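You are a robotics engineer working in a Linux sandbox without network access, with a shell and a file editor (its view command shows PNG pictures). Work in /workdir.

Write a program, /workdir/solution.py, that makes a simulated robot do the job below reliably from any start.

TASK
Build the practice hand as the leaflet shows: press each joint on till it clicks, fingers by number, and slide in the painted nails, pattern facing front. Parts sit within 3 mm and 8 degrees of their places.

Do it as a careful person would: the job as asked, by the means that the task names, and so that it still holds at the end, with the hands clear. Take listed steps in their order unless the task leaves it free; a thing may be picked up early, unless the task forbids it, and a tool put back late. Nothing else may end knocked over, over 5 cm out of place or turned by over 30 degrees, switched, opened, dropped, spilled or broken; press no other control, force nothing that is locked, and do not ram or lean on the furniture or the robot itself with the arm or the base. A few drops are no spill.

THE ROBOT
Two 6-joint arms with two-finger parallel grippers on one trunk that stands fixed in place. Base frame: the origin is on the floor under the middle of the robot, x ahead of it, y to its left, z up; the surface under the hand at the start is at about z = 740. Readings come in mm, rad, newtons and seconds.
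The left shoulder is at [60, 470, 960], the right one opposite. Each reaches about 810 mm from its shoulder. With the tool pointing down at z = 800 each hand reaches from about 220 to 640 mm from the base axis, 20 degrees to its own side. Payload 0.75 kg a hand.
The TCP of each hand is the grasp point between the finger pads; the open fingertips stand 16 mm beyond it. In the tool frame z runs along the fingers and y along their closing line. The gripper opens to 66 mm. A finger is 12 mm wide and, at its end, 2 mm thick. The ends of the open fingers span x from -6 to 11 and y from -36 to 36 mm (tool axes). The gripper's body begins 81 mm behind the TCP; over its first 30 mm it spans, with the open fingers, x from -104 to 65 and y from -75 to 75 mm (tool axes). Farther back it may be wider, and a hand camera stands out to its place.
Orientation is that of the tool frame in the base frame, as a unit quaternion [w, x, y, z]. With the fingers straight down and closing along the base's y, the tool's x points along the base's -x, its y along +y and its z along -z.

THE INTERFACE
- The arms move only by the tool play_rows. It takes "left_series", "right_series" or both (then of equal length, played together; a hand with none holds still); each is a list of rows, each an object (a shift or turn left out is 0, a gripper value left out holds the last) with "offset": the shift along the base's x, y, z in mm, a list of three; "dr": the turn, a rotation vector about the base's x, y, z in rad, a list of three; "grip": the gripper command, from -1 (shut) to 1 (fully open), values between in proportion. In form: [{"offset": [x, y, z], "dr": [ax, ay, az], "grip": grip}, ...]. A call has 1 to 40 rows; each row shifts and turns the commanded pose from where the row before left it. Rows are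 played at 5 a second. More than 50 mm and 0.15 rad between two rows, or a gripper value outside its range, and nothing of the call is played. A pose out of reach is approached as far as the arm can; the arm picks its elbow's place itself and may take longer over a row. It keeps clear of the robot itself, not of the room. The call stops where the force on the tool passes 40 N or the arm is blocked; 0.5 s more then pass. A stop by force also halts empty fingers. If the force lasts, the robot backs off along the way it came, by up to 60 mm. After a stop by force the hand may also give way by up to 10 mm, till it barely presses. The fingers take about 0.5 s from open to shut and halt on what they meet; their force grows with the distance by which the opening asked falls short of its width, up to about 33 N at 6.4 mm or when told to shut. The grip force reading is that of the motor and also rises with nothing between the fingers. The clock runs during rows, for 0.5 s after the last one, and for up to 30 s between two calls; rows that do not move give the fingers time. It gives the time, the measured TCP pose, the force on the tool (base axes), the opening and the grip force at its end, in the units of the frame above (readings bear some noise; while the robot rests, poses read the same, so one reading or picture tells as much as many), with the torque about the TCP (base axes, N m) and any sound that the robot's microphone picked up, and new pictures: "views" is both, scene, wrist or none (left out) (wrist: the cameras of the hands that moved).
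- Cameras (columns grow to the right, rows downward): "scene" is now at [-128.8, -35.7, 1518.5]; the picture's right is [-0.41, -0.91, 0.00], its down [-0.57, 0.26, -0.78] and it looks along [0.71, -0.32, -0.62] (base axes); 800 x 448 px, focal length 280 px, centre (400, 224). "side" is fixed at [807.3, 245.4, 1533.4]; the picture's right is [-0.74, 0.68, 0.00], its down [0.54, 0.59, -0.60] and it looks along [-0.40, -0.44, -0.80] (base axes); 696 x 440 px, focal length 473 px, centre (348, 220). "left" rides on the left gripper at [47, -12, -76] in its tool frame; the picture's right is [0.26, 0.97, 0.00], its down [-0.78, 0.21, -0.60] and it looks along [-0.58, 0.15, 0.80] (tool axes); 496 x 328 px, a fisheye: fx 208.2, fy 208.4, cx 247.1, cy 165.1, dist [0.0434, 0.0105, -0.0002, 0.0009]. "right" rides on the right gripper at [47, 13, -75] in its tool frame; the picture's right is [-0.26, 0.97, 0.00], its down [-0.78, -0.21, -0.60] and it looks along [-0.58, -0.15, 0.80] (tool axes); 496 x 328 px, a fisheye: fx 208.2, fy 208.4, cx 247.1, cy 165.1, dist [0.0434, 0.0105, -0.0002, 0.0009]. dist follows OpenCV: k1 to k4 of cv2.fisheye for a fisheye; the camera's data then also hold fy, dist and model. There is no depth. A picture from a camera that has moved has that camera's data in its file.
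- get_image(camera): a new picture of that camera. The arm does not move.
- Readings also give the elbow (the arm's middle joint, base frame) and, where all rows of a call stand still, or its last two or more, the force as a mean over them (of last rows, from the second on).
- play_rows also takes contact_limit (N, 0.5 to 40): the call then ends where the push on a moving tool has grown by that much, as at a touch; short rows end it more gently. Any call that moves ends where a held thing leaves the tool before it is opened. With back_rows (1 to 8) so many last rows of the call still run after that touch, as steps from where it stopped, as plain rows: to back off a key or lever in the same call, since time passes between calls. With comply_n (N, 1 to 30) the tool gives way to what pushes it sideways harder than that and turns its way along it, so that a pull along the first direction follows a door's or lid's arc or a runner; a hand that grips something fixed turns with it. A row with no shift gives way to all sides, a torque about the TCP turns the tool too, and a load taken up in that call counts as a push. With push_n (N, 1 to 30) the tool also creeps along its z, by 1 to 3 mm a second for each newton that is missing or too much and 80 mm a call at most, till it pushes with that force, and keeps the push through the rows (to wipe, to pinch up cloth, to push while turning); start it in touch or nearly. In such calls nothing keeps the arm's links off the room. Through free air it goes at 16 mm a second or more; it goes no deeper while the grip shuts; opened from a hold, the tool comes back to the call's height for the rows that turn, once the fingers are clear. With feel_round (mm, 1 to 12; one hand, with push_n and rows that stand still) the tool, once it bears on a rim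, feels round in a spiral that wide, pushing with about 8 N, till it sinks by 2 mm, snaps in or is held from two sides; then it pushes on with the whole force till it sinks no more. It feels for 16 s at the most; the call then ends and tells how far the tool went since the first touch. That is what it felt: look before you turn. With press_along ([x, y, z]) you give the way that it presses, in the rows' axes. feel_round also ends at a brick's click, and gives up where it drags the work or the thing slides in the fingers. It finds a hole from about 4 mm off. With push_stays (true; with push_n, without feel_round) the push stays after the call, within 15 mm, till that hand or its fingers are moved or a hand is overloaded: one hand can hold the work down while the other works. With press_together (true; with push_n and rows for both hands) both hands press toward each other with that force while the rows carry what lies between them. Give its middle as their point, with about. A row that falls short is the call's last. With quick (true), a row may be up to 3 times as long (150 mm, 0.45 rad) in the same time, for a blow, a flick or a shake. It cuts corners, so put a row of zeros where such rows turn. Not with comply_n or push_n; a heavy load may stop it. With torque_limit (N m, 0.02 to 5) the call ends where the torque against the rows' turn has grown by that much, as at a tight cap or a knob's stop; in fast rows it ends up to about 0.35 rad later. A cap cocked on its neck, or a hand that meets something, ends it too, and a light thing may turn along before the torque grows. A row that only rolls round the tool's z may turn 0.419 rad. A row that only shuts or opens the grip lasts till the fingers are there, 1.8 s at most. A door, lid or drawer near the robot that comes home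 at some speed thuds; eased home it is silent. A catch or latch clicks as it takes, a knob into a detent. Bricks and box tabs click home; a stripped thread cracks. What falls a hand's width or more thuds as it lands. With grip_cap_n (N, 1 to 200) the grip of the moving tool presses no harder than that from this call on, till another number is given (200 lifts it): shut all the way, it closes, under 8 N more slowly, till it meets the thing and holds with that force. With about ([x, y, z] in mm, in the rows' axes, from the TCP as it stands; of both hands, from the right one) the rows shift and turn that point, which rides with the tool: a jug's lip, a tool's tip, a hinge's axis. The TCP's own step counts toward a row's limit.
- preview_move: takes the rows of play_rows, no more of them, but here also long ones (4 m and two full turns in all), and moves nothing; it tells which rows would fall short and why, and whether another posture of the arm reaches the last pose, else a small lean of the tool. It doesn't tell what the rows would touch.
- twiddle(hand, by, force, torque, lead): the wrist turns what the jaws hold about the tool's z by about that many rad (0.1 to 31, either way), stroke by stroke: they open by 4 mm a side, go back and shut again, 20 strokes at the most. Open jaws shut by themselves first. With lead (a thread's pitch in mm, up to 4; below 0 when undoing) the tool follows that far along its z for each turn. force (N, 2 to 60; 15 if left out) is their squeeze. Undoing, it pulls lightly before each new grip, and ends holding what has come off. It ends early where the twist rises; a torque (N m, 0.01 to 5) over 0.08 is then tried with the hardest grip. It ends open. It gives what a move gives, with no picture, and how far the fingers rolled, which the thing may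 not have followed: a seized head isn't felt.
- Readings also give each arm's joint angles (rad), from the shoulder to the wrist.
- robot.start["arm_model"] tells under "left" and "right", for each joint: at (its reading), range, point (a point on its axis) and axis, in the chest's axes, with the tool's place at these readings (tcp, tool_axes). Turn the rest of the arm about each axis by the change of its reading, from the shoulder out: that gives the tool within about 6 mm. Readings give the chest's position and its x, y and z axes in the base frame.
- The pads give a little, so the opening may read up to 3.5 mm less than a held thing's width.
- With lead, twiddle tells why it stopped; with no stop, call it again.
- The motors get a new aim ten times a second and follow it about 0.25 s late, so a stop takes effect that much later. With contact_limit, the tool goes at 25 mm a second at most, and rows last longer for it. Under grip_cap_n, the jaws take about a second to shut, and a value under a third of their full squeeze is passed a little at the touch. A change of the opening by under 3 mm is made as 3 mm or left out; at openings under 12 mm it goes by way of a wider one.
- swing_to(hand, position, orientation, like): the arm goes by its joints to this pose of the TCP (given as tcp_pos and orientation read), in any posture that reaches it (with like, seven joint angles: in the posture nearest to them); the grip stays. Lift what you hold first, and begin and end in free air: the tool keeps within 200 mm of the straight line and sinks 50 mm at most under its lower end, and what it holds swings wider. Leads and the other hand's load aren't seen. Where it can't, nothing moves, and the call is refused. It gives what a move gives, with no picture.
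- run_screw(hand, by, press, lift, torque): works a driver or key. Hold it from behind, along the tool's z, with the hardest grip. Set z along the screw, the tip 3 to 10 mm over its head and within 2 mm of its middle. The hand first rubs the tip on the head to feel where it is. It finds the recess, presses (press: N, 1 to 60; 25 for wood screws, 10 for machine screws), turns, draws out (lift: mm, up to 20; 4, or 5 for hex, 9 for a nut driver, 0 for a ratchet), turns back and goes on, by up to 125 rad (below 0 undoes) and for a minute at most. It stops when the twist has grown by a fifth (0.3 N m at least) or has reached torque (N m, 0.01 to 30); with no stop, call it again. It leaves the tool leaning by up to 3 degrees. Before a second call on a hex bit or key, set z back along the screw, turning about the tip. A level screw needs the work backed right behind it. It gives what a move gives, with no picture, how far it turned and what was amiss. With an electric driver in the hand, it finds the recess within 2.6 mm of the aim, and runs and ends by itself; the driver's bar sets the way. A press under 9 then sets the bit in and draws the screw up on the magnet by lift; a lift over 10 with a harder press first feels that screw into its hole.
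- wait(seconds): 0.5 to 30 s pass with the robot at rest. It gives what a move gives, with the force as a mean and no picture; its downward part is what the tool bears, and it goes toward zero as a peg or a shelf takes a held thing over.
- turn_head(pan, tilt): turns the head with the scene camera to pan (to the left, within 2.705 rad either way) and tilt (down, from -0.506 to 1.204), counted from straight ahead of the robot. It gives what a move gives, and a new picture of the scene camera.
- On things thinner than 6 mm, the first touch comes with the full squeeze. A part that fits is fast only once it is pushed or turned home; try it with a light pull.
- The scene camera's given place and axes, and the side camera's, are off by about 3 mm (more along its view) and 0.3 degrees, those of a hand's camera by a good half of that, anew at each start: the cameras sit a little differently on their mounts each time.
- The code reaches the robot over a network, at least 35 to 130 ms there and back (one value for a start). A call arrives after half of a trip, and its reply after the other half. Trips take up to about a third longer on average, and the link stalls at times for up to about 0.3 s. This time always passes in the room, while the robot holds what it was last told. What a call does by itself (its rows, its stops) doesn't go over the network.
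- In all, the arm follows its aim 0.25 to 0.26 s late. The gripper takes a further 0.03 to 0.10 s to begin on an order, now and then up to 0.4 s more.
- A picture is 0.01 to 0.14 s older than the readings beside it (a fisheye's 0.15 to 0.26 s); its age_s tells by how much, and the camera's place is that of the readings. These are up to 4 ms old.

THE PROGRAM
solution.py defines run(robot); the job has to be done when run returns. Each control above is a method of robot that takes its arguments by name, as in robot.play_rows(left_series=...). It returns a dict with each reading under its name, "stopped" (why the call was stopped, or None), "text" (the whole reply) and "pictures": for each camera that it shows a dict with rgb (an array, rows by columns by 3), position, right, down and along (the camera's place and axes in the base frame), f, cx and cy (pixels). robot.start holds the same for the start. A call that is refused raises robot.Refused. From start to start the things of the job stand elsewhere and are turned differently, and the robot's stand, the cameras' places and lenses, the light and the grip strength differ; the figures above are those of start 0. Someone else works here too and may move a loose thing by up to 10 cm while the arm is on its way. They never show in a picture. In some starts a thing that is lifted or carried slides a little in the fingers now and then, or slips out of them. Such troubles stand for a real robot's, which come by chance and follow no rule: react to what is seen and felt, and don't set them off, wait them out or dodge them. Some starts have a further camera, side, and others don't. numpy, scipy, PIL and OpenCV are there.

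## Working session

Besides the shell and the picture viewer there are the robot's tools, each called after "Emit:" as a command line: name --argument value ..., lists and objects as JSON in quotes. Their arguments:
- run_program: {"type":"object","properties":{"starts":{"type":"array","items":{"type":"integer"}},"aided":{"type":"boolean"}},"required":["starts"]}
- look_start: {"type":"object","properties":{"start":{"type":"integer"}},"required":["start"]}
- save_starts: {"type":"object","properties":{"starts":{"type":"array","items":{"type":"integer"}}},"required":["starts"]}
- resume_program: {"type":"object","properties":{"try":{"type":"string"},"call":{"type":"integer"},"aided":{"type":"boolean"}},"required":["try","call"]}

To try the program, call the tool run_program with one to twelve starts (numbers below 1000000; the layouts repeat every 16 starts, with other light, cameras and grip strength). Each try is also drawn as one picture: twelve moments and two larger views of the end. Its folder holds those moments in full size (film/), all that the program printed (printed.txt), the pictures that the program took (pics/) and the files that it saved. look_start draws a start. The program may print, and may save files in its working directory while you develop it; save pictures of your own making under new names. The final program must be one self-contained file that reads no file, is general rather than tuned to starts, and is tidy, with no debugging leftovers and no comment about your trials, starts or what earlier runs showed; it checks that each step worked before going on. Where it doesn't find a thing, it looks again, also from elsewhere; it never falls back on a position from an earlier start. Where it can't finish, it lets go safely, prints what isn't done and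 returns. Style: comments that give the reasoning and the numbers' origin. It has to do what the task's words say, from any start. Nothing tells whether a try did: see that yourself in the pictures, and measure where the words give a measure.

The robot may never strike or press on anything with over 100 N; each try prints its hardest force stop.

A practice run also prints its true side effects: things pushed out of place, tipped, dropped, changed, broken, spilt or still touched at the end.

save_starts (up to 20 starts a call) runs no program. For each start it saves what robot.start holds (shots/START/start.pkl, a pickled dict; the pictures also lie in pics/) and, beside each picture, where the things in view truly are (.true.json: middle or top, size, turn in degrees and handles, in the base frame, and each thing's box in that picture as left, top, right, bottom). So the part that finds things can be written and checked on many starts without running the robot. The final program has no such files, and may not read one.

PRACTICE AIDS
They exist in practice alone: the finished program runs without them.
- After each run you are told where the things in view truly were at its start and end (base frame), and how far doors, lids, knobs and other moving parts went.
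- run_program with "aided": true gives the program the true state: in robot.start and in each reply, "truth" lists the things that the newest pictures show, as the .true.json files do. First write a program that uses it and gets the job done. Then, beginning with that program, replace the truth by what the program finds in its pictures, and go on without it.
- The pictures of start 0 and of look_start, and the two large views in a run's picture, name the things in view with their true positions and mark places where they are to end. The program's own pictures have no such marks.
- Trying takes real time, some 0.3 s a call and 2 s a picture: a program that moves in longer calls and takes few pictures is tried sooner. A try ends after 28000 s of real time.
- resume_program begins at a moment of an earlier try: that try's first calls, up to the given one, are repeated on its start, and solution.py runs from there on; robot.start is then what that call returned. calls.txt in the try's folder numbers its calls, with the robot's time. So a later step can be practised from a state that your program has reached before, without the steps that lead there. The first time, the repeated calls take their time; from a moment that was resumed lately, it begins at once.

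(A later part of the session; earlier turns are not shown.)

```bash
cd /workdir && ls && wc -l src/*.py && cat src/a_math.py src/b_shapes.py
```

```text
dev
pics
runs
shots
solution.py
src
start0
tools
v
   147 src/a_math.py
   220 src/b_shapes.py
   254 src/c_vision.py
   258 src/d_arm.py
   128 src/e_clearance.py
   221 src/f_parts.py
   230 src/g_finding.py
   170 src/h_bench.py
   150 src/i_scout.py
   215 src/j_hands.py
   134 src/k_job.py
  2127 total
import functools
import itertools

import cv2
import numpy as np
from scipy.linalg import block_diag
from scipy.spatial.transform import Rotation

# ---------------------------------------------------------------- poses
# A pose is a 4 x 4 matrix in mm; the helpers also take stacks of them.

X, Y, Z = 0, 1, 2
UP = np.array([0., 0., 1.])
rad = np.radians
norm = np.linalg.norm


def turn(axis, angle):
    angle = np.asarray(angle, float)
    pose = np.zeros(angle.shape + (4, 4))
    i, j = (axis + 1) % 3, (axis + 2) % 3
    pose[..., 3, 3] = pose[..., axis, axis] = 1
    pose[..., i, i] = pose[..., j, j] = np.cos(angle)
    pose[..., j, i] = np.sin(angle)
    pose[..., i, j] = -np.sin(angle)
    return pose


def shift(x=0., y=0., z=0.):
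    place = np.stack(np.broadcast_arrays(x, y, z), -1)
    pose = np.tile(np.eye(4), place.shape[:-1] + (1, 1))
    pose[..., :3, 3] = place
    return pose


def inv(pose):
    back = pose.copy()
    back[..., :3, :3] = np.swapaxes(pose[..., :3, :3], -1, -2)
    back[..., :3, 3:] = -back[..., :3, :3] @ pose[..., :3, 3:]
    return back


def apply(pose, points):
    return np.asarray(points) @ pose[:3, :3].T + pose[:3, 3]


def apply_each(poses, point):
    return poses[:, :3, :3] @ point + poses[:, :3, 3]


def unit(vectors):
    return vectors / (norm(vectors, axis=-1, keepdims=True) + 1e-12)


def twist(six):
    """The pose made of a shift and a rotation vector."""
    pose = shift(*six[:3])
    pose[:3, :3] = Rotation.from_rotvec(six[3:]).as_matrix()
    return pose


def untwist(pose):
    return np.concatenate([pose[..., :3, 3], Rotation.from_matrix(pose[..., :3, :3]).as_rotvec()], -1)


def step_between(a, b):
    """Shift and turn from pose a to pose b, in the axes that both are given in."""
    return np.r_[b[:3, 3] - a[:3, 3], untwist(b @ inv(a))[3:]]


def stepped(pose, six):
    moved = twist(np.r_[0, 0, 0, six[3:]]) @ pose
    moved[:3, 3] = pose[:3, 3] + six[:3]
    return moved


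def leaning(azimuth, tilt, roll=0.):
    """Tool turned from straight down by tilt toward azimuth; at roll 0 its camera is on the low side."""
    return turn(Z, rad(azimuth)) @ turn(Y, np.pi - rad(tilt)) @ turn(Z, rad(roll))


def grid(*axes):
    """All combinations of the given values, one flat array for each axis."""
    return [a.ravel() for a in np.meshgrid(*axes, indexing='ij')]


# ---------------------------------------------------------------- kinematics
# Link lengths and limits are those of robot.start["arm_model"]; the left arm
# is the right one with joints 1, 4 and 6 counted the other way round.

SIDE = {'right': 1, 'left': -1}
UPPER_ARM, FOREARM, HAND, ELBOW_KINK = 305.9, 300.0, 199.6, 0.1957
# Limits for planning: joint 3 stops 0.3 rad short of a straight elbow and joint 5
# 0.3 rad short of a straight wrist, where rows could flip the posture.
LOWEST = np.array([-1.5, -1.5, ELBOW_KINK + 0.3, -2.4, 0.3, -2.85])
HIGHEST = np.array([2.2, 1.19, 2.8, 2.4, 2.1, 2.85])


def shoulder(hand):
    return np.array([60., -470. * SIDE[hand], 960.])


def links(hand, q):
    """Poses of shoulder, elbow, wrist and tool for joint angles q."""
    q = np.moveaxis(np.asarray(q, float), -1, 0)
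    side = SIDE[hand]
    base = shift(*shoulder(hand)) @ turn(Z, side * q[0])
    elbow = base @ turn(Y, q[1] + ELBOW_KINK) @ shift(z=UPPER_ARM)
    wrist = elbow @ turn(Y, q[2] - ELBOW_KINK) @ shift(z=FOREARM) @ turn(Z, side * q[3])
    return base, elbow, wrist, wrist @ turn(Y, q[4]) @ turn(Z, side * q[5]) @ shift(z=HAND)


def forward(hand, q):
    return links(hand, q)[3]


def inverse(hand, pose):
    """Joint angles with the elbow up and the wrist bent; out of reach gives a straight elbow."""
    side = SIDE[hand]
    wrist = pose[..., :3, 3] - HAND * pose[..., :3, 2] - shoulder(hand)
    span = norm(wrist, axis=-1)
    azimuth = np.arctan2(wrist[..., Y], wrist[..., X])
    pitch = np.arccos(wrist[..., Z] / span)

    def corner(near, far):
        return np.arccos(np.clip((near ** 2 + span ** 2 - far ** 2) / (2 * near * span), -1, 1))

    upper, lower = pitch - corner(UPPER_ARM, FOREARM), pitch + corner(FOREARM, UPPER_ARM)
    rest = turn(Y, -lower) @ turn(Z, -azimuth) @ pose
    return np.stack([side * azimuth, upper - ELBOW_KINK, lower - upper + ELBOW_KINK,
                     side * np.arctan2(rest[..., 1, 2], rest[..., 0, 2]),
                     np.arccos(np.clip(rest[..., 2, 2], -1, 1)),
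                     side * np.arctan2(rest[..., 2, 1], -rest[..., 2, 0])], -1)


def spare(q):
    """How far (rad) the nearest joint is from its planning limit."""
    return np.minimum(q - LOWEST, HIGHEST - q).min(-1)


def jacobian(hand, q, point=(0, 0, 0)):
    """Shift and turn, in base axes, of a point of the tool for each joint."""
    base, elbow, wrist, tool = links(hand, q)
    side = SIDE[hand]
    axes = np.array([side * UP, base[:3, Y], base[:3, Y], side * wrist[:3, Z], wrist[:3, Y], side * tool[:3, Z]])
    pivots = np.array([m[:3, 3] for m in (base, base, elbow, wrist, wrist, wrist)])
    return np.c_[np.cross(axes, apply(tool, point) - pivots), axes].T


# ---------------------------------------------------------------- shapes

# Typical colours of the surfaces. They only decide which colour difference marks an edge.
PAINT = {'skin': (200, 150, 118), 'white': (205, 203, 200), 'board': (72, 84, 92), 'table': (145, 145, 150),
         'black': (55, 53, 55), 'steel': (105, 108, 112), 'green': (110, 150, 110), 'hole': (30, 25, 22),
         'robot': (32, 32, 33), 'room': (170, 168, 168), 'grey': (165, 167, 170), 'orange': (190, 80, 45),
         'blue': (75, 135, 185), 'pink': (190, 85, 135), 'purple': (90, 45, 135)}
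INK = {name: i for i, name in enumerate(PAINT)}


class Solid:
    """A convex solid lofted through rings of equally many points."""

    def __init__(self, rings, paint, ends=(True, True), drawn=True):
        rings = np.array(rings, float)
        self.rings, self.paint, self.drawn = rings, INK[paint], drawn
        self.points = rings.reshape(-1, 3)
        self.middle = (self.points.min(0) + self.points.max(0)) / 2
        self.radius = norm(self.points - self.middle, axis=1).max()
        ahead = np.roll(rings, -1, 1)
        caps = [np.cross(rings[i] - rings[i].mean(0), ahead[i] - rings[i].mean(0)).sum(0) for i in (0, -1)]
        normals = unit(np.vstack([np.cross(ahead[1:] - rings[:-1], rings[1:] - ahead[:-1]).reshape(-1, 3),
                                  -caps[0], caps[1]]))
        self.normals = normals * np.sign(normals[-1] @ (rings[-1].mean(0) - rings[0].mean(0)))
        self.offsets = (self.points @ self.normals.T).max(0)
        # An edge is two points and the two faces that meet there. An end that
        # merges into another solid has no rim.
        corner = np.arange(len(self.points)).reshape(rings.shape[:2])
        face = corner[:-1]
        cap = np.full((1, rings.shape[1]), face.size)
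        around = np.stack([corner, np.roll(corner, -1, 1), np.vstack([cap, face]), np.vstack([face, cap + 1])], -1)
        along = np.stack([corner[:-1], corner[1:], np.roll(face, 1, 1), face], -1)
        around = around[(0 if ends[0] else 1):(None if ends[1] else -1)]
        self.edges = np.vstack([around.reshape(-1, 4), along.reshape(-1, 4)])

    def outline(self, eye):
        """The edges between a face that looks at the eye and one that looks away."""
        facing = self.normals @ eye > self.offsets
        return self.edges[(facing[self.edges[:, 2]] != facing[self.edges[:, 3]]) & self.drawn, :2]

    def hit(self, eye, rays):
        """How far each ray goes till it enters the solid."""
        depth = np.full(len(rays), np.inf)
        to_middle = self.middle - eye
        ahead = rays @ to_middle
        near = np.nonzero((to_middle @ to_middle - ahead ** 2 < self.radius ** 2) & (ahead > -self.radius))[0]
        if len(near):
            slope = rays[near] @ self.normals.T
            entering = slope <= -1e-9
            cut = (self.offsets - self.normals @ eye) / np.where(entering, slope, np.maximum(slope, 1e-9))
            first, last = np.where(entering, cut, -np.inf).max(1), np.where(entering, np.inf, cut).min(1)
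            depth[near] = np.where((first < last) & (first > 0), first, np.inf)
        return depth

    def distance(self, points):
        """A lower bound of each point's distance; below 0 inside."""
        return (points @ self.normals.T - self.offsets).max(-1)

    def cloud(self, pitch):
        """Points on the surface, about pitch apart."""
        rings = np.concatenate([self.rings[:1].mean(1, keepdims=True) + 0 * self.rings[:1], self.rings,
                                self.rings[-1:].mean(1, keepdims=True) + 0 * self.rings[:1]])
        for _ in range(2):
            rings = np.concatenate([np.linspace(a, b, int(norm(b - a, axis=1).max() / pitch) + 2)
                                    for a, b in zip(rings, rings[1:])])
            rings = np.swapaxes(np.concatenate([rings, rings[:, :1]], 1), 0, 1)
        points = rings.reshape(-1, 3)
        return points[np.unique(np.round(points / pitch), axis=0, return_index=True)[1]]


class Mark:
    """A patch of another colour on a surface; its corners go anticlockwise, seen from outside."""

    def __init__(self, points, normal, inner, outer, closed=True):
        self.points = np.array(points, float)
        self.normal = np.broadcast_to(np.array(normal, float), self.points.shape)
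        self.inner, self.outer = INK[inner], INK[outer]
        corner = np.arange(len(self.points))
        self.edges = np.c_[corner, np.roll(corner, -1)][:None if closed else -1]

    def outline(self, eye):
        return self.edges[((unit(eye - self.points) * self.normal).sum(1) > 0.25)[self.edges[:, 0]]]


class Frame:
    """Something with a pose in its parent's axes and, mostly, shapes."""

    def __init__(self, pose, parent=None, shapes=()):
        self.pose, self.parent, self.shapes = pose, parent, list(shapes)
        self.solids = [shape for shape in self.shapes if isinstance(shape, Solid)]
        self.clouds = {}

    def cloud(self, pitch):
        """Points on its solids, leaving out those as large as the board."""
        if pitch not in self.clouds:
            self.clouds[pitch] = np.vstack([solid.cloud(pitch) for solid in self.solids if solid.radius < 250])
        return self.clouds[pitch]

    def world(self):
        return self.pose if self.parent is None else self.parent.world() @ self.pose

    def chain(self):
        return [self] + (self.parent.chain() if self.parent else [])

    def attach(self, parent):
        """Rides with another parent from now on, without moving."""
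        pose = self.world()
        self.pose, self.parent = (pose if parent is None else inv(parent.world()) @ pose), parent


def oval(width, depth, z, power=2., x=0., count=24):
    angle = (np.arange(count) + 0.5) * 2 * np.pi / count
    ring = np.c_[np.cos(angle), np.sin(angle)]
    # The corners stand out a little, so that the polygon is as wide as the oval on average.
    ring = np.sign(ring) * np.abs(ring) ** (2 / power) * [width / 2, depth / 2] / np.cos(np.pi / count) ** 0.66
    return np.c_[ring + [x, 0], np.full(count, z)]


def dovetail(front, back, depth, z, x=0., y=0., inset=0.):
    """The keyed cross-section of all pegs and holes: wide side to the front."""
    a, b, d = front / 2 - 1.3 * inset, back / 2 - 0.75 * inset, depth / 2 - inset
    return np.array([[-a, -d, z], [a, -d, z], [b, d, z], [-b, d, z]]) + [x, y, 0]


def oblong(x0, x1, y0, y1, z):
    return [[x0, y0, z], [x1, y0, z], [x1, y1, z], [x0, y1, z]]


def block(x0, x1, y0, y1, z0, z1, paint, drawn=True):
    return Solid([oblong(x0, x1, y0, y1, z0), oblong(x0, x1, y0, y1, z1)], paint, drawn=drawn)


# The kit. Each part's origin is the middle of its foot, with z up and y to the back.
# The sizes are those of the product, measured in close pictures of its parts.
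COLOUR = {1: 'grey', 2: 'orange', 3: 'blue', 4: 'pink', 5: 'purple'}    # of label and nail, from the leaflet
FINGER_LENGTH = {1: 27.8, 2: 43.7, 3: 52.5, 4: 47.7, 5: 34.6}           # without the peg
PALM_SEAT = {1: (-73.2, 0., 52.1), **{n: ((n - 3.5) * 25.5, 0., 85.1) for n in (2, 3, 4, 5)}}
PEG_HEIGHT, BOARD_THICKNESS = 9., 8.
HOLDERS = [(110. + 40 * k, y, 0.) for y in (-68., -5.) for k in range(5)]
RACK_SLOTS = [(110. + 40 * k, 62., 2.) for k in range(5)]


def peg(x, z):
    return Solid([dovetail(9, 5.1, 6.4, z + up, x, 0, inset) for up, inset in ((0, 0), (7.2, 0), (PEG_HEIGHT, 0.9))], 'white')


def board_shapes():
    holders = [Solid([dovetail(7.8, 3.9, 5.1, z, x, y) for z in (2.5, 6.1)], 'white', ends=(False, True))
               for x, y, _ in HOLDERS]
    holders.append(block(-178.4, -162.4, 40, 50, 0, 10, 'white', drawn=False))    # the palm's
    return [block(-900, 900, -500, 600, -30, -BOARD_THICKNESS, 'table', drawn=False),
            block(-299.1, 299.1, -104.8, 104.3, -BOARD_THICKNESS, 0, 'board'),
            block(93.2, 287, 53.1, 73, 0, 11.6, 'white')] + holders


def stand_shapes():
    return [Solid([oval(d, d, z, count=48) for d, z in ((114.5, 0), (114.5, 15.1), (109.6, 17))], 'black'),
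            Solid([dovetail(23.2, 12, 10.5, z, inset=inset) for z, inset in ((17, 0), (58, 0), (60, 1.5))], 'steel')]


def cuff_shapes():
    rings = [oval(57.1 - inset, 41.3 - inset, z, 2.24, count=36) for z, inset in ((0, 1.8), (1.8, 0), (20, 0), (21.7, 1.8))]
    return [Solid(rings, 'green'), Mark(dovetail(25.2, 16.3, 12.5, 21.7), UP, 'hole', 'green')]


def label(x, y, z, radius, n, bend=1e4):
    """The numbered dot on a front that curves back with the radius bend."""
    angle = np.arange(20) * np.pi / 10
    round_by = radius * np.cos(angle) / bend
    points = np.c_[x + bend * np.sin(round_by), y + bend * (1 - np.cos(round_by)), z + radius * np.sin(angle)]
    return Mark(points, np.c_[np.sin(round_by), -np.cos(round_by), 0 * angle], COLOUR[n] if n > 1 else 'white', 'skin')


def palm_shapes():
    rings = [oval(*ring, count=32) for ring in (
        (54, 36.9, 0, 2), (56.2, 37.3, 11.4, 2), (91, 31.6, 41.3, 3.6), (100.6, 27, 62.4, 4.4),
        (102.6, 25.2, 81.7, 4.4), (99.7, 21.4, 85.1, 4.4))]
    ball = [oval(32.1, 29.4, 21.8, x=-33.9), oval(21.6, 20.5, 38.4, x=-67), oval(20.7, 19.8, 52.1, x=-73.2)]
    return ([Solid(rings[1:], 'skin', ends=(False, True)), Solid(rings[:2], 'skin', ends=(True, False)),
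             Solid(ball, 'skin', ends=(False, True)), label(-62.2, -13.6, 38.2, 5.9, 1)]
            + [peg(x, z) for x, _, z in PALM_SEAT.values()]
            + [label(PALM_SEAT[n][0], -13.8, 74.6, 5.9, n) for n in (2, 3, 4, 5)])


def socket():
    return Mark(dovetail(11.3, 7, 7.6, 0)[::-1], -UP, 'hole', 'skin')


def finger_shapes(n):
    length = FINGER_LENGTH[n]
    return [Solid([oval(18.7, 18, 0, 2.15), oval(17.9, 16.8, length, 2.15)], 'skin'), peg(0, length), socket(),
            label(0, -8.8, 0.54 * length, 6, n, bend=9.)]


def tip_shapes():
    def behind_bed(width, depth, y, z):
        """The part of an oval that lies behind the nail bed, which is flat at y = -2."""
        start = -np.arcsin(((2 + y) / (depth / 2)) ** (2.7 / 2))
        angle = np.linspace(start, np.pi - start, 15)
        ring = np.c_[np.cos(angle), np.sin(angle)]
        return np.c_[np.sign(ring) * np.abs(ring) ** (2 / 2.7) * [width / 2, depth / 2] + [0, y], np.full(15, z)]

    return [Solid([oval(*ring, 2.7) for ring in ((17.2, 16.9, 0), (17.8, 17.5, 11), (18.4, 17.5, 23.4))], 'skin'),
            Solid([behind_bed(*ring) for ring in ((18.4, 17.5, 0, 23.4), (17, 16.4, 0, 29), (13.7, 12.4, 0.3, 33),
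                                                  (8.6, 6.9, 0.6, 35.3))], 'skin', ends=(False, True)), socket(),
            Mark(np.roll(oblong(-7.1, 7.1, -6.2, -3.5, 23.4), 1, 0), (0, -0.6, 0.8), 'hole', 'skin', False)]


def nail_shapes(n):
    arc = [(-1, 1.2), (-1, 0.5), (-0.5, -0.8), (0, -1.1), (0.5, -0.8), (1, 0.5), (1, 1.2)]
    return [Solid([[[x * w / 2, y, z] for x, y in arc] for w, z in ((6, 0), (9.8, 1.5), (12, 5), (12, 24), (9.7, 37.6))], COLOUR[n])]


def jaw_shapes(side):
    """A jaw is a pointed wedge; its pad lies at y = 0. The sizes are from its silhouettes."""
    rings = [oblong(x0, x1, 0, side * thick, z) for z, x0, x1, thick in (
        (-81, -28, 29, 29), (-52, -28, 29, 27), (-15, -15, 17, 14), (5, -5.5, 11, 5.8), (16, 0.5, 7.5, 2))]
    return [Solid(rings[:3], 'robot', drawn=False), Solid(rings[2:], 'robot', drawn=False)]
```

```bash
cd /workdir && cat src/d_arm.py src/e_clearance.py
```

```text
# ---------------------------------------------------------------- one arm

OPEN = 66.
# Dead band of each joint (rad): how far its aim has to turn back before it follows. These
# lie at the low end of the measured bands, since too much would overshoot. Joint 2 carries
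# the arm, so its band is given for a reach of 500 mm and grows with the reach.
BAND = np.array([9, 21, 13, 3.5, 3, 10]) / 1000
# Stiffness of the joints (N mm a rad), from pressing on the table.
STIFFNESS = np.array([240, 240, 240, 150, 150, 150]) * 1000.
STILL = [np.zeros(6)] * 3    # after three such rows the arm is within 0.2 mm of its rest
# What the calibration may find: joint offsets, sag of joints 2, 3 and 5, the
# shoulder's shift and turn, and the camera's shift and turn on its mount.
TOLERANCES = np.r_[0.03, 0.03, 0.03, 0.08, 0.04, 0.04, 0.015, 0.015, 0.015, 6, 6, 6, 0.008, 0.008, 0.002,
                   1.5, 1.5, 1.5, 0.004, 0.004, 0.004]


class Trouble(Exception):
    """A step that didn't work out; it may be tried anew."""


class Stopped(Trouble):
    """The robot ended a move early."""


class Arm:
    """Moves an arm in true coordinates, which its camera teaches it."""

    def __init__(self, robot, hand):
        self.robot, self.hand = robot, hand
        self.slack = np.zeros(6)          # where each aim stands in its dead band, from -0.5 to 0.5
        self.aim = None                   # the joints' aims, while the tool bears on something
        self.bands = BAND.copy()
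        self.errors = np.zeros(len(TOLERANCES))
        self.sightings = []
        self.correction = np.eye(4)       # what the last picture showed beyond the calibration
        self.tool = Frame(np.eye(4))
        self.camera = Frame(np.eye(4), self.tool)
        self.jaws = [Frame(np.eye(4), self.tool, jaw_shapes(side)) for side in (1, -1)]
        self.casts = []
        self.clicked = False
        self.take(robot.start)
        self.mount = inv(self.read) @ camera_pose(robot.start['pictures'][hand])
        self.camera.pose = self.mount

    def take(self, reply):
        """Takes over the readings of a reply."""
        w, x, y, z = reply[self.hand + '_orientation']
        self.read = shift(*reply[self.hand + '_tcp_pos'])
        self.read[:3, :3] = Rotation.from_quat([x, y, z, w]).as_matrix()
        self.q = np.delete(reply[self.hand + '_joint angles'], 2)
        self.width = reply[self.hand + '_gripper_width']
        self.force = np.array(reply[self.hand + '_wrist_force'])
        self.reply = reply
        self.tool.pose = self.correction @ self.modelled(self.q, self.read, self.errors)
        for jaw, side in zip(self.jaws, (1, -1)):
            jaw.pose = shift(y=side * self.width / 2)

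    # Calibration

    def joint_errors(self, q, errors):
        """True minus read joint angles; the sag follows each link's lever."""
        upper, lower = np.sin(q[..., 1] + ELBOW_KINK), np.sin(q[..., 1] + q[..., 2])
        wrist = np.sin(q[..., 1] + q[..., 2] + q[..., 4] * np.cos(q[..., 3]))
        none = 0 * upper
        return errors[:6] + np.stack([none, errors[6] * (upper + 0.6 * lower - 1.3), errors[7] * (lower - 0.9), none,
                                      errors[8] * (wrist - 0.5), none], -1)

    def base_error(self, errors):
        at = shift(*shoulder(self.hand))
        return at @ twist(errors[9:15]) @ inv(at)

    def modelled(self, q, read, errors):
        true = forward(self.hand, q + self.joint_errors(q, errors))
        return self.base_error(errors) @ true @ inv(forward(self.hand, q)) @ read

    def pose_at(self, q):
        """The true pose of the tool at these joint readings."""
        return self.base_error(self.errors) @ forward(self.hand, q + self.joint_errors(q, self.errors))

    def joints_for(self, pose):
        """The joint readings at which the tool truly has this pose."""
        true = inverse(self.hand, inv(self.base_error(self.errors)) @ pose)
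        q = true - self.joint_errors(true, self.errors)
        q[..., 2] = np.where(true[..., 2] < ELBOW_KINK + 0.2, 0, q[..., 2])    # out of reach stays so
        return q

    def learn(self, information):
        """Adds the pose in which a picture showed the camera to the calibration."""
        seen = self.camera.world()
        # The calibration leaves about 0.5 mm and 0.2 degrees, however sharp a picture is.
        floor = np.linalg.inv(spread(0.5, 0.2))
        weight = np.linalg.cholesky(np.linalg.inv(np.linalg.inv(information) + floor)).T
        self.sightings = [s for s in self.sightings if norm(s[0] - self.q) > 0.15][-60:]
        self.sightings.append((self.q, self.read, inv(seen @ inv(self.camera.pose)), self.camera.pose, weight))
        q, read, back, mount, weights = map(np.array, zip(*self.sightings))

        def misses(errors):
            off = back @ self.modelled(q, read, errors) @ self.mount @ twist(errors[15:]) @ inv(mount)
            return np.einsum('nij,nj->ni', weights, untwist(off))

        for _ in range(3 if len(q) < 10 else 1):
            miss = misses(self.errors)
            slopes = np.stack([(misses(self.errors + 0.01 * e) - miss) / 0.01 for e in np.diag(TOLERANCES)], -1)
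            trust = 1 / (1 + (miss ** 2).sum(1) / 30 * (len(q) > 4))
            normal = np.einsum('nia,n,nib->ab', slopes, trust, slopes) + np.eye(len(TOLERANCES))
            pull = np.einsum('nia,n,ni->a', slopes, trust, miss) + self.errors / TOLERANCES
            self.errors = self.errors - TOLERANCES * np.linalg.solve(normal, pull)
        self.uncertainty = np.linalg.inv(normal)
        self.camera.pose = self.mount @ twist(self.errors[15:])
        self.tool.pose = seen @ inv(self.camera.pose)
        self.believe()

    def believe(self):
        """Keeps the tool's pose as pictures have just shown it for the moves near here."""
        self.correction = self.tool.pose @ inv(self.modelled(self.q, self.read, self.errors))

    # Motion

    def at(self, point):
        return apply(self.tool.pose, point)

    def band(self, q):
        reach = norm((forward(self.hand, q)[:3, 3] - shoulder(self.hand))[:2])
        return self.bands * [1, reach / 500, 1, 1, 1, 1]

    def play(self, steps, opening=None, **options):
        """Plays rows of shift and turn."""
        if self.aim is not None:
            self.aim = inverse(self.hand, functools.reduce(stepped, steps, forward(self.hand, self.aim)))
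        rows = [{'offset': np.round(s[:3], 3).tolist(), 'dr': np.round(s[3:], 5).tolist()} for s in steps]
        if opening is not None:    # the jaws get 0.4 s before the arm moves
            rows = [{'grip': float(np.clip(2 * opening / OPEN - 1, -1, 1))}, {'offset': [0, 0, 0]}] + rows
        for first in range(0, len(rows), 40):
            reply = self.robot.play_rows(**{self.hand + '_series': rows[first:first + 40]}, **options)
            self.take(reply)
            self.clicked |= any(line.startswith('heard') and ('snap' in line or 'click' in line)
                                for line in reply['text'].split('\n'))
            if reply['stopped'] or 'out of reach' in reply['text']:
                self.slack, self.aim = np.zeros(6), None
                raise Stopped('the %s hand was stopped: %s' % (self.hand, reply['stopped'] or 'out of reach'))

    def follow(self, path, pace=1., **options):
        """Goes along straight lines in joint space through the given joint angles."""
        if not len(path):
            return
        aims, now, self.aim = [self.q + self.slack * self.band(self.q)], self.q, None
        for q in path:
            band = self.band(q)
            slack = np.clip(self.slack + 6 * (q - now) / band, -0.5, 0.5)
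            aims += [aims[-1] + (slack - self.slack) * band + 0.02 * (q - now), q + slack * band]
            now, self.slack = q, slack
        fine = np.concatenate([np.linspace(a, b, 30)[:-1] for a, b in zip(aims, aims[1:])] + [aims[-1:]])
        poses = forward(self.hand, fine)
        # A row may be 50 mm and 0.15 rad long; the joints, too, are kept to small steps.
        cost = np.max([norm(np.diff(poses[:, :3, 3], axis=0), axis=1) / 44,
                       norm(untwist(poses[1:] @ inv(poses[:-1]))[:, 3:], axis=1) / 0.13,
                       np.abs(np.diff(fine, axis=0)).max(1) / 0.16], 0) / pace
        run = np.r_[0, np.cumsum(cost + 1e-9)]
        # The first and last rows are half as long, to start and stop softly.
        count = int(run[-1]) + 2
        at = np.r_[0, (np.arange(count - 1) + 0.5) / (count - 1), 1] * run[-1]
        poses = forward(self.hand, np.stack([np.interp(at, run, column) for column in fine.T], 1))
        # The farther the arm reaches, the lower it hangs: 0.038 mm a mm, measured.
        poses[:, Z, 3] += 0.038 * norm((poses[:, :3, 3] - shoulder(self.hand))[:, :2], axis=1)
        if np.abs(now - self.q).max() > 0.4:
            self.correction = np.eye(4)    # it only holds near the posture of its picture
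        self.play([step_between(a, b) for a, b in zip(poses, poses[1:])] + STILL, **options)

    def line_to(self, pose):
        """Joint angles along a straight line from the tool to a true pose."""
        step = step_between(self.tool.pose, pose)
        count = int(max(norm(step[:3]) / 15, norm(step[3:]) / 0.1)) + 1
        path = self.joints_for(np.array([stepped(self.tool.pose, step * k / count) for k in range(count + 1)]))
        return path[1:] - path[0] + self.q

    def glide(self, pose, pace=0.4, **options):
        self.follow(self.line_to(pose), pace, **options)

    def command_for(self, by, point):
        """The shift to ask for so that a point of the tool shifts by so much, and each joint's share of it.

        The aim isn't turned for this: turns come out some 5 mrad off, shifts don't.
        """
        slopes, band = jacobian(self.hand, self.q, point), self.band(self.q)
        joints_per_mm = np.linalg.inv(slopes)[:, :3]
        step = np.array(by, float)
        for _ in range(400):
            asked = joints_per_mm @ step
            lost = np.clip(asked, (-0.5 - self.slack) * band, (0.5 - self.slack) * band)
            step += 0.3 * (by - slopes[:3] @ (asked - lost))
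        return step, asked - lost, lost / band

    def nudge(self, by, point=(0, 0, 0)):
        """Shifts a point of the tool, allowing for the joints' dead bands; returns what adapt learns from."""
        step, turned, taken_up = self.command_for(by, point)
        before, count = self.q, int(norm(step) / 6) + 1
        self.slack = self.slack + taken_up
        self.play([np.r_[step / count, 0, 0, 0]] * count + STILL)
        return turned, self.q - before, taken_up

    def adapt(self, meant, turned, taken_up):
        """Learns from how far the three large joints turned in a nudge through free air."""
        way = np.sign(meant) * [1, 1, 1, 0, 0, 0]
        # One that hasn't stirred is still short of its band's end; one that turned back shows the band's width.
        stuck = (np.abs(turned) < 0.0005) & (np.abs(meant) > 0.0007)
        self.slack = self.slack - 0.15 * way * stuck
        wider = (0.4 * (meant - turned) * way + 0.12 * self.bands * np.abs(way) * stuck) * (np.abs(taken_up) > 0.8)
        self.bands = np.clip(self.bands + wider, 0.7 * BAND, 1.6 * BAND)

    def lower(self, point, place, within=0.7, shares=(0.3, 0.35, 0.45, 0.55, 1)):
        """Brings a point of the tool down to a true place in free air, mending its sideways miss on the way.

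        Joint 2 has the widest dead band, and going down in steps never turns it back.
        """
        for attempt in range(3):
            if attempt:
                self.nudge(place - self.at(point) + 11 * UP, point)
            for share in shares:
                miss = place - self.at(point)
                if share == 1 and miss[Z] > -0.5 and norm(miss[:2]) < within:
                    break
                self.adapt(*self.nudge([miss[X], miss[Y], min(share * miss[Z], -0.8)], point))
            if norm((place - self.at(point))[:2]) < within * 1.5 ** attempt:
                break

    def brace(self):
        """From here on the tool may be held up by something, so its aim is kept track of."""
        self.aim, self.anchor = self.q + self.slack * self.band(self.q), self.read

    def bear(self, point, force):
        """Presses a point of the tool with a force on what it touches.

        The joints are springs of about 2 mm a newton in all, so the aim lies far beyond the tool. Each
        gets the lag that its share of the force takes; a plain shift would press askew by 35 degrees.
        """
        if self.aim is None:
            self.brace()
        slopes = jacobian(self.hand, self.q, point)
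        self.slack = np.clip(600 * np.linalg.solve(slopes, np.r_[unit(force), 0, 0, 0]), -0.5, 0.5)
        # The tool stays where the work has pushed it, but not turned: a part is a hinge between the pads.
        rest = self.q + np.linalg.solve(slopes, np.r_[0, 0, 0, step_between(self.read, self.anchor)[3:]])
        aim = rest + self.slack * self.band(self.q) + force @ slopes[:3] / STIFFNESS
        poses = forward(self.hand, np.linspace(self.aim, aim, int(np.abs(aim - self.aim).max() / 0.012) + 2))
        self.play([step_between(a, b) for a, b in zip(poses, poses[1:])] + STILL)

    def ease(self, point):
        self.bear(point, np.zeros(3))
        self.aim = None

    def grip(self, opening):
        self.play(STILL[:2], opening)

    def picture(self):
        """A picture at rest: the fisheye's are up to 0.26 s old, so the arm first stands still for a row."""
        self.play(STILL[:1], views='wrist')
        return self.reply['pictures'][self.hand]


# ---------------------------------------------------------------- keeping clear

# The hand behind its jaws, in tool axes: rail, camera mount, housing and wrist. The rail is as
# the robot's description gives it; the corners of the next two were felt by touching the table.
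HAND_BODY = [block(*box, 'robot') for box in ((-40, 40, -75, 75, -111, -81), (30, 65, -32, 32, -115, -85),
                                              (-104, -40, -25, 25, -145, -96), (-36, 36, -36, 36, -235, -111))]
FOREARM_BODY = block(-35, 35, -35, 35, -FOREARM, 0, 'robot')
FOREARM_POINTS = FOREARM_BODY.cloud(30)
# Grades of room: beside and under the jaws, beside and under the rest (mm), and the cost of having no more.
GRADES = ((6, 2, 20, 12, 0.), (3.5, 2, 13, 8, 0.3), (2, 1.5, 8, 5, 1.), (0.8, 0.5, 5, 3, 3.), (0, 0, 3, 2, 6.))


@functools.lru_cache(None)
def hand_points(opening, coarse=False):
    """Points on the jaws and on the rest of the hand."""
    jaws = [solid.cloud(pitch * (5 if coarse else 1)) + [0, side * opening / 2, 0]
            for side in (1, -1) for solid, pitch in zip(jaw_shapes(side), (6, 2.5))]
    jaws += [solid.points + [0, side * opening / 2, 0] for side in (1, -1) for solid in jaw_shapes(side)]
    body = [solid.cloud(40 if coarse else 10) for solid in HAND_BODY] + [solid.points for solid in HAND_BODY]
    return np.vstack(jaws), np.vstack(body)


@functools.lru_cache(None)
def arm_points():
    """Points on hand and forearm, close enough together to leave no holes in a relief."""
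    return np.vstack([solid.cloud(5) for solid in HAND_BODY]), FOREARM_BODY.cloud(5)


def arm_cloud(arm):
    hand, forearm = arm_points()
    return np.vstack([apply(arm.tool.pose, hand), apply(links(arm.hand, arm.q)[2], forearm)]
                     + [apply(jaw.world(), jaw.cloud(3)) for jaw in arm.jaws])


class Relief:
    """The height of all that a hand has to keep off, on a grid.

    What is clear of it at one height is clear all the way up, so hands come and go from above.
    """
    CELL, CORNER, SIZE = 1.5, np.array([-50., -700.]), (700, 930)

    def __init__(self, floor, clouds=()):
        self.tops = {0: floor.astype(np.float32)}
        for points in clouds:
            np.maximum.at(self.tops[0].ravel(), self.cells(points), points[:, Z].astype(np.float32))

    @classmethod
    def places(cls):
        rows, columns = grid(*map(np.arange, cls.SIZE))
        return (np.c_[rows, columns] + 0.5) * cls.CELL + cls.CORNER

    def cells(self, points):
        row, column = (np.clip((points[..., k] - self.CORNER[k]) / self.CELL, 0, self.SIZE[k] - 1).astype(np.int32)
                       for k in (X, Y))
        return row * self.SIZE[1] + column

    def top(self, beside):
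        """The highest thing within so many mm of each cell."""
        if beside not in self.tops:
            steps = np.arange(-int(beside / self.CELL + 0.5), int(beside / self.CELL + 0.5) + 1) * self.CELL
            self.tops[beside] = cv2.dilate(self.tops[0], np.uint8(np.hypot(steps, steps[:, None]) <= beside + 0.75))
        return self.tops[beside].ravel()

    def gaps(self, poses, points, besides):
        """For each margin and pose, the least height of points that ride with the pose."""
        found = [np.zeros((len(besides), 0))]
        for first in range(0, len(poses), 500):
            some = poses[first:first + 500].astype(np.float32)
            placed = points.astype(np.float32) @ np.swapaxes(some[:, :3, :3], 1, 2) + some[:, None, :3, 3]
            cells = self.cells(placed)
            found.append([(placed[..., Z] - self.top(beside)[cells]).min(1) for beside in besides])
        return np.hstack(found)

    def cost(self, poses, opening, coarse=False):
        """The cost of each pose of the tool by its grade of room."""
        beside_jaws, under_jaws, beside_body, under_body, costs = np.array(GRADES).T
        if coarse:    # few points need wide margins
            beside_jaws, beside_body = [12] * len(GRADES), [20] * len(GRADES)
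        jaws, body = hand_points(opening, coarse)
        clear = ((self.gaps(poses, jaws, beside_jaws) >= under_jaws[:, None])
                 & (self.gaps(poses, body, beside_body) >= under_body[:, None]))
        return np.where(clear, costs[:, None], np.inf).min(0)


class NoWay(Trouble):
    """Nothing has moved, as no way was found."""


def way_to(arm, pose, relief, load, at_least=0.):
    """Joint angles for going up, and for going across and down to over a pose, as low as is safe but at_least so high.

    load holds the points of what the hand carries; an empty hand opens once it is up.
    """
    points = np.vstack(hand_points(round(arm.width) if len(load) else OPEN, True) + (load,))
    margin = 13    # long moves arrive up to 8 mm off

    def room(q):
        q = np.asarray(q)
        forearm = relief.gaps(links(arm.hand, q)[2], FOREARM_POINTS, [margin])[0]
        return np.minimum(relief.gaps(arm.pose_at(q), points, [margin])[0], forearm)

    def rise(start, least):
        """Straight up till the hand is clear or the arm at its limits."""
        heights = least + np.arange(0, 160, 10.)
        q = arm.joints_for(shift(z=heights) @ start)
        q = q[:max(1, int(np.cumprod(spare(q) > -0.12).sum()))]
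        clear = np.nonzero(room(q) >= margin)[0]
        return q[:clear[0] + 1] if len(clear) else q

    up, down = rise(arm.tool.pose, 0), rise(pose, at_least)
    up = up - up[0] + arm.q
    # Turning joint 2 back lifts the whole arm; bending joint 3 as well draws it in.
    detours = [np.array([0, -back, bend, 0, 0, 0]) for back, bend in (
        (0, 0), (0.1, 0), (0.22, 0), (0.35, 0.25), (0.5, 0.2), (0.7, 0.6), (1, 0.8))]
    best, best_room = None, 3.
    for a, b in sorted(itertools.product(detours, detours), key=lambda pair: norm(pair[0]) + norm(pair[1])):
        corners = [up[-1], up[-1] + a, down[-1] + b, down[-1]]
        steps = np.vstack([np.linspace(p, q, int(np.abs(q - p).max() / 0.04) + 2) for p, q in zip(corners, corners[1:])])
        least = room(steps).min() if spare(steps).min() > -0.15 else -np.inf
        if least > best_room:
            best, best_room = corners, least
        if least >= min(margin, room([up[-1], down[-1]]).min()) - 2:
            break
    if best is None:
        raise NoWay('there is no clear way for the %s hand' % arm.hand)
    return list(up[1:]), [q for q, before in zip(best[1:], best) if norm(q - before) > 0]
```

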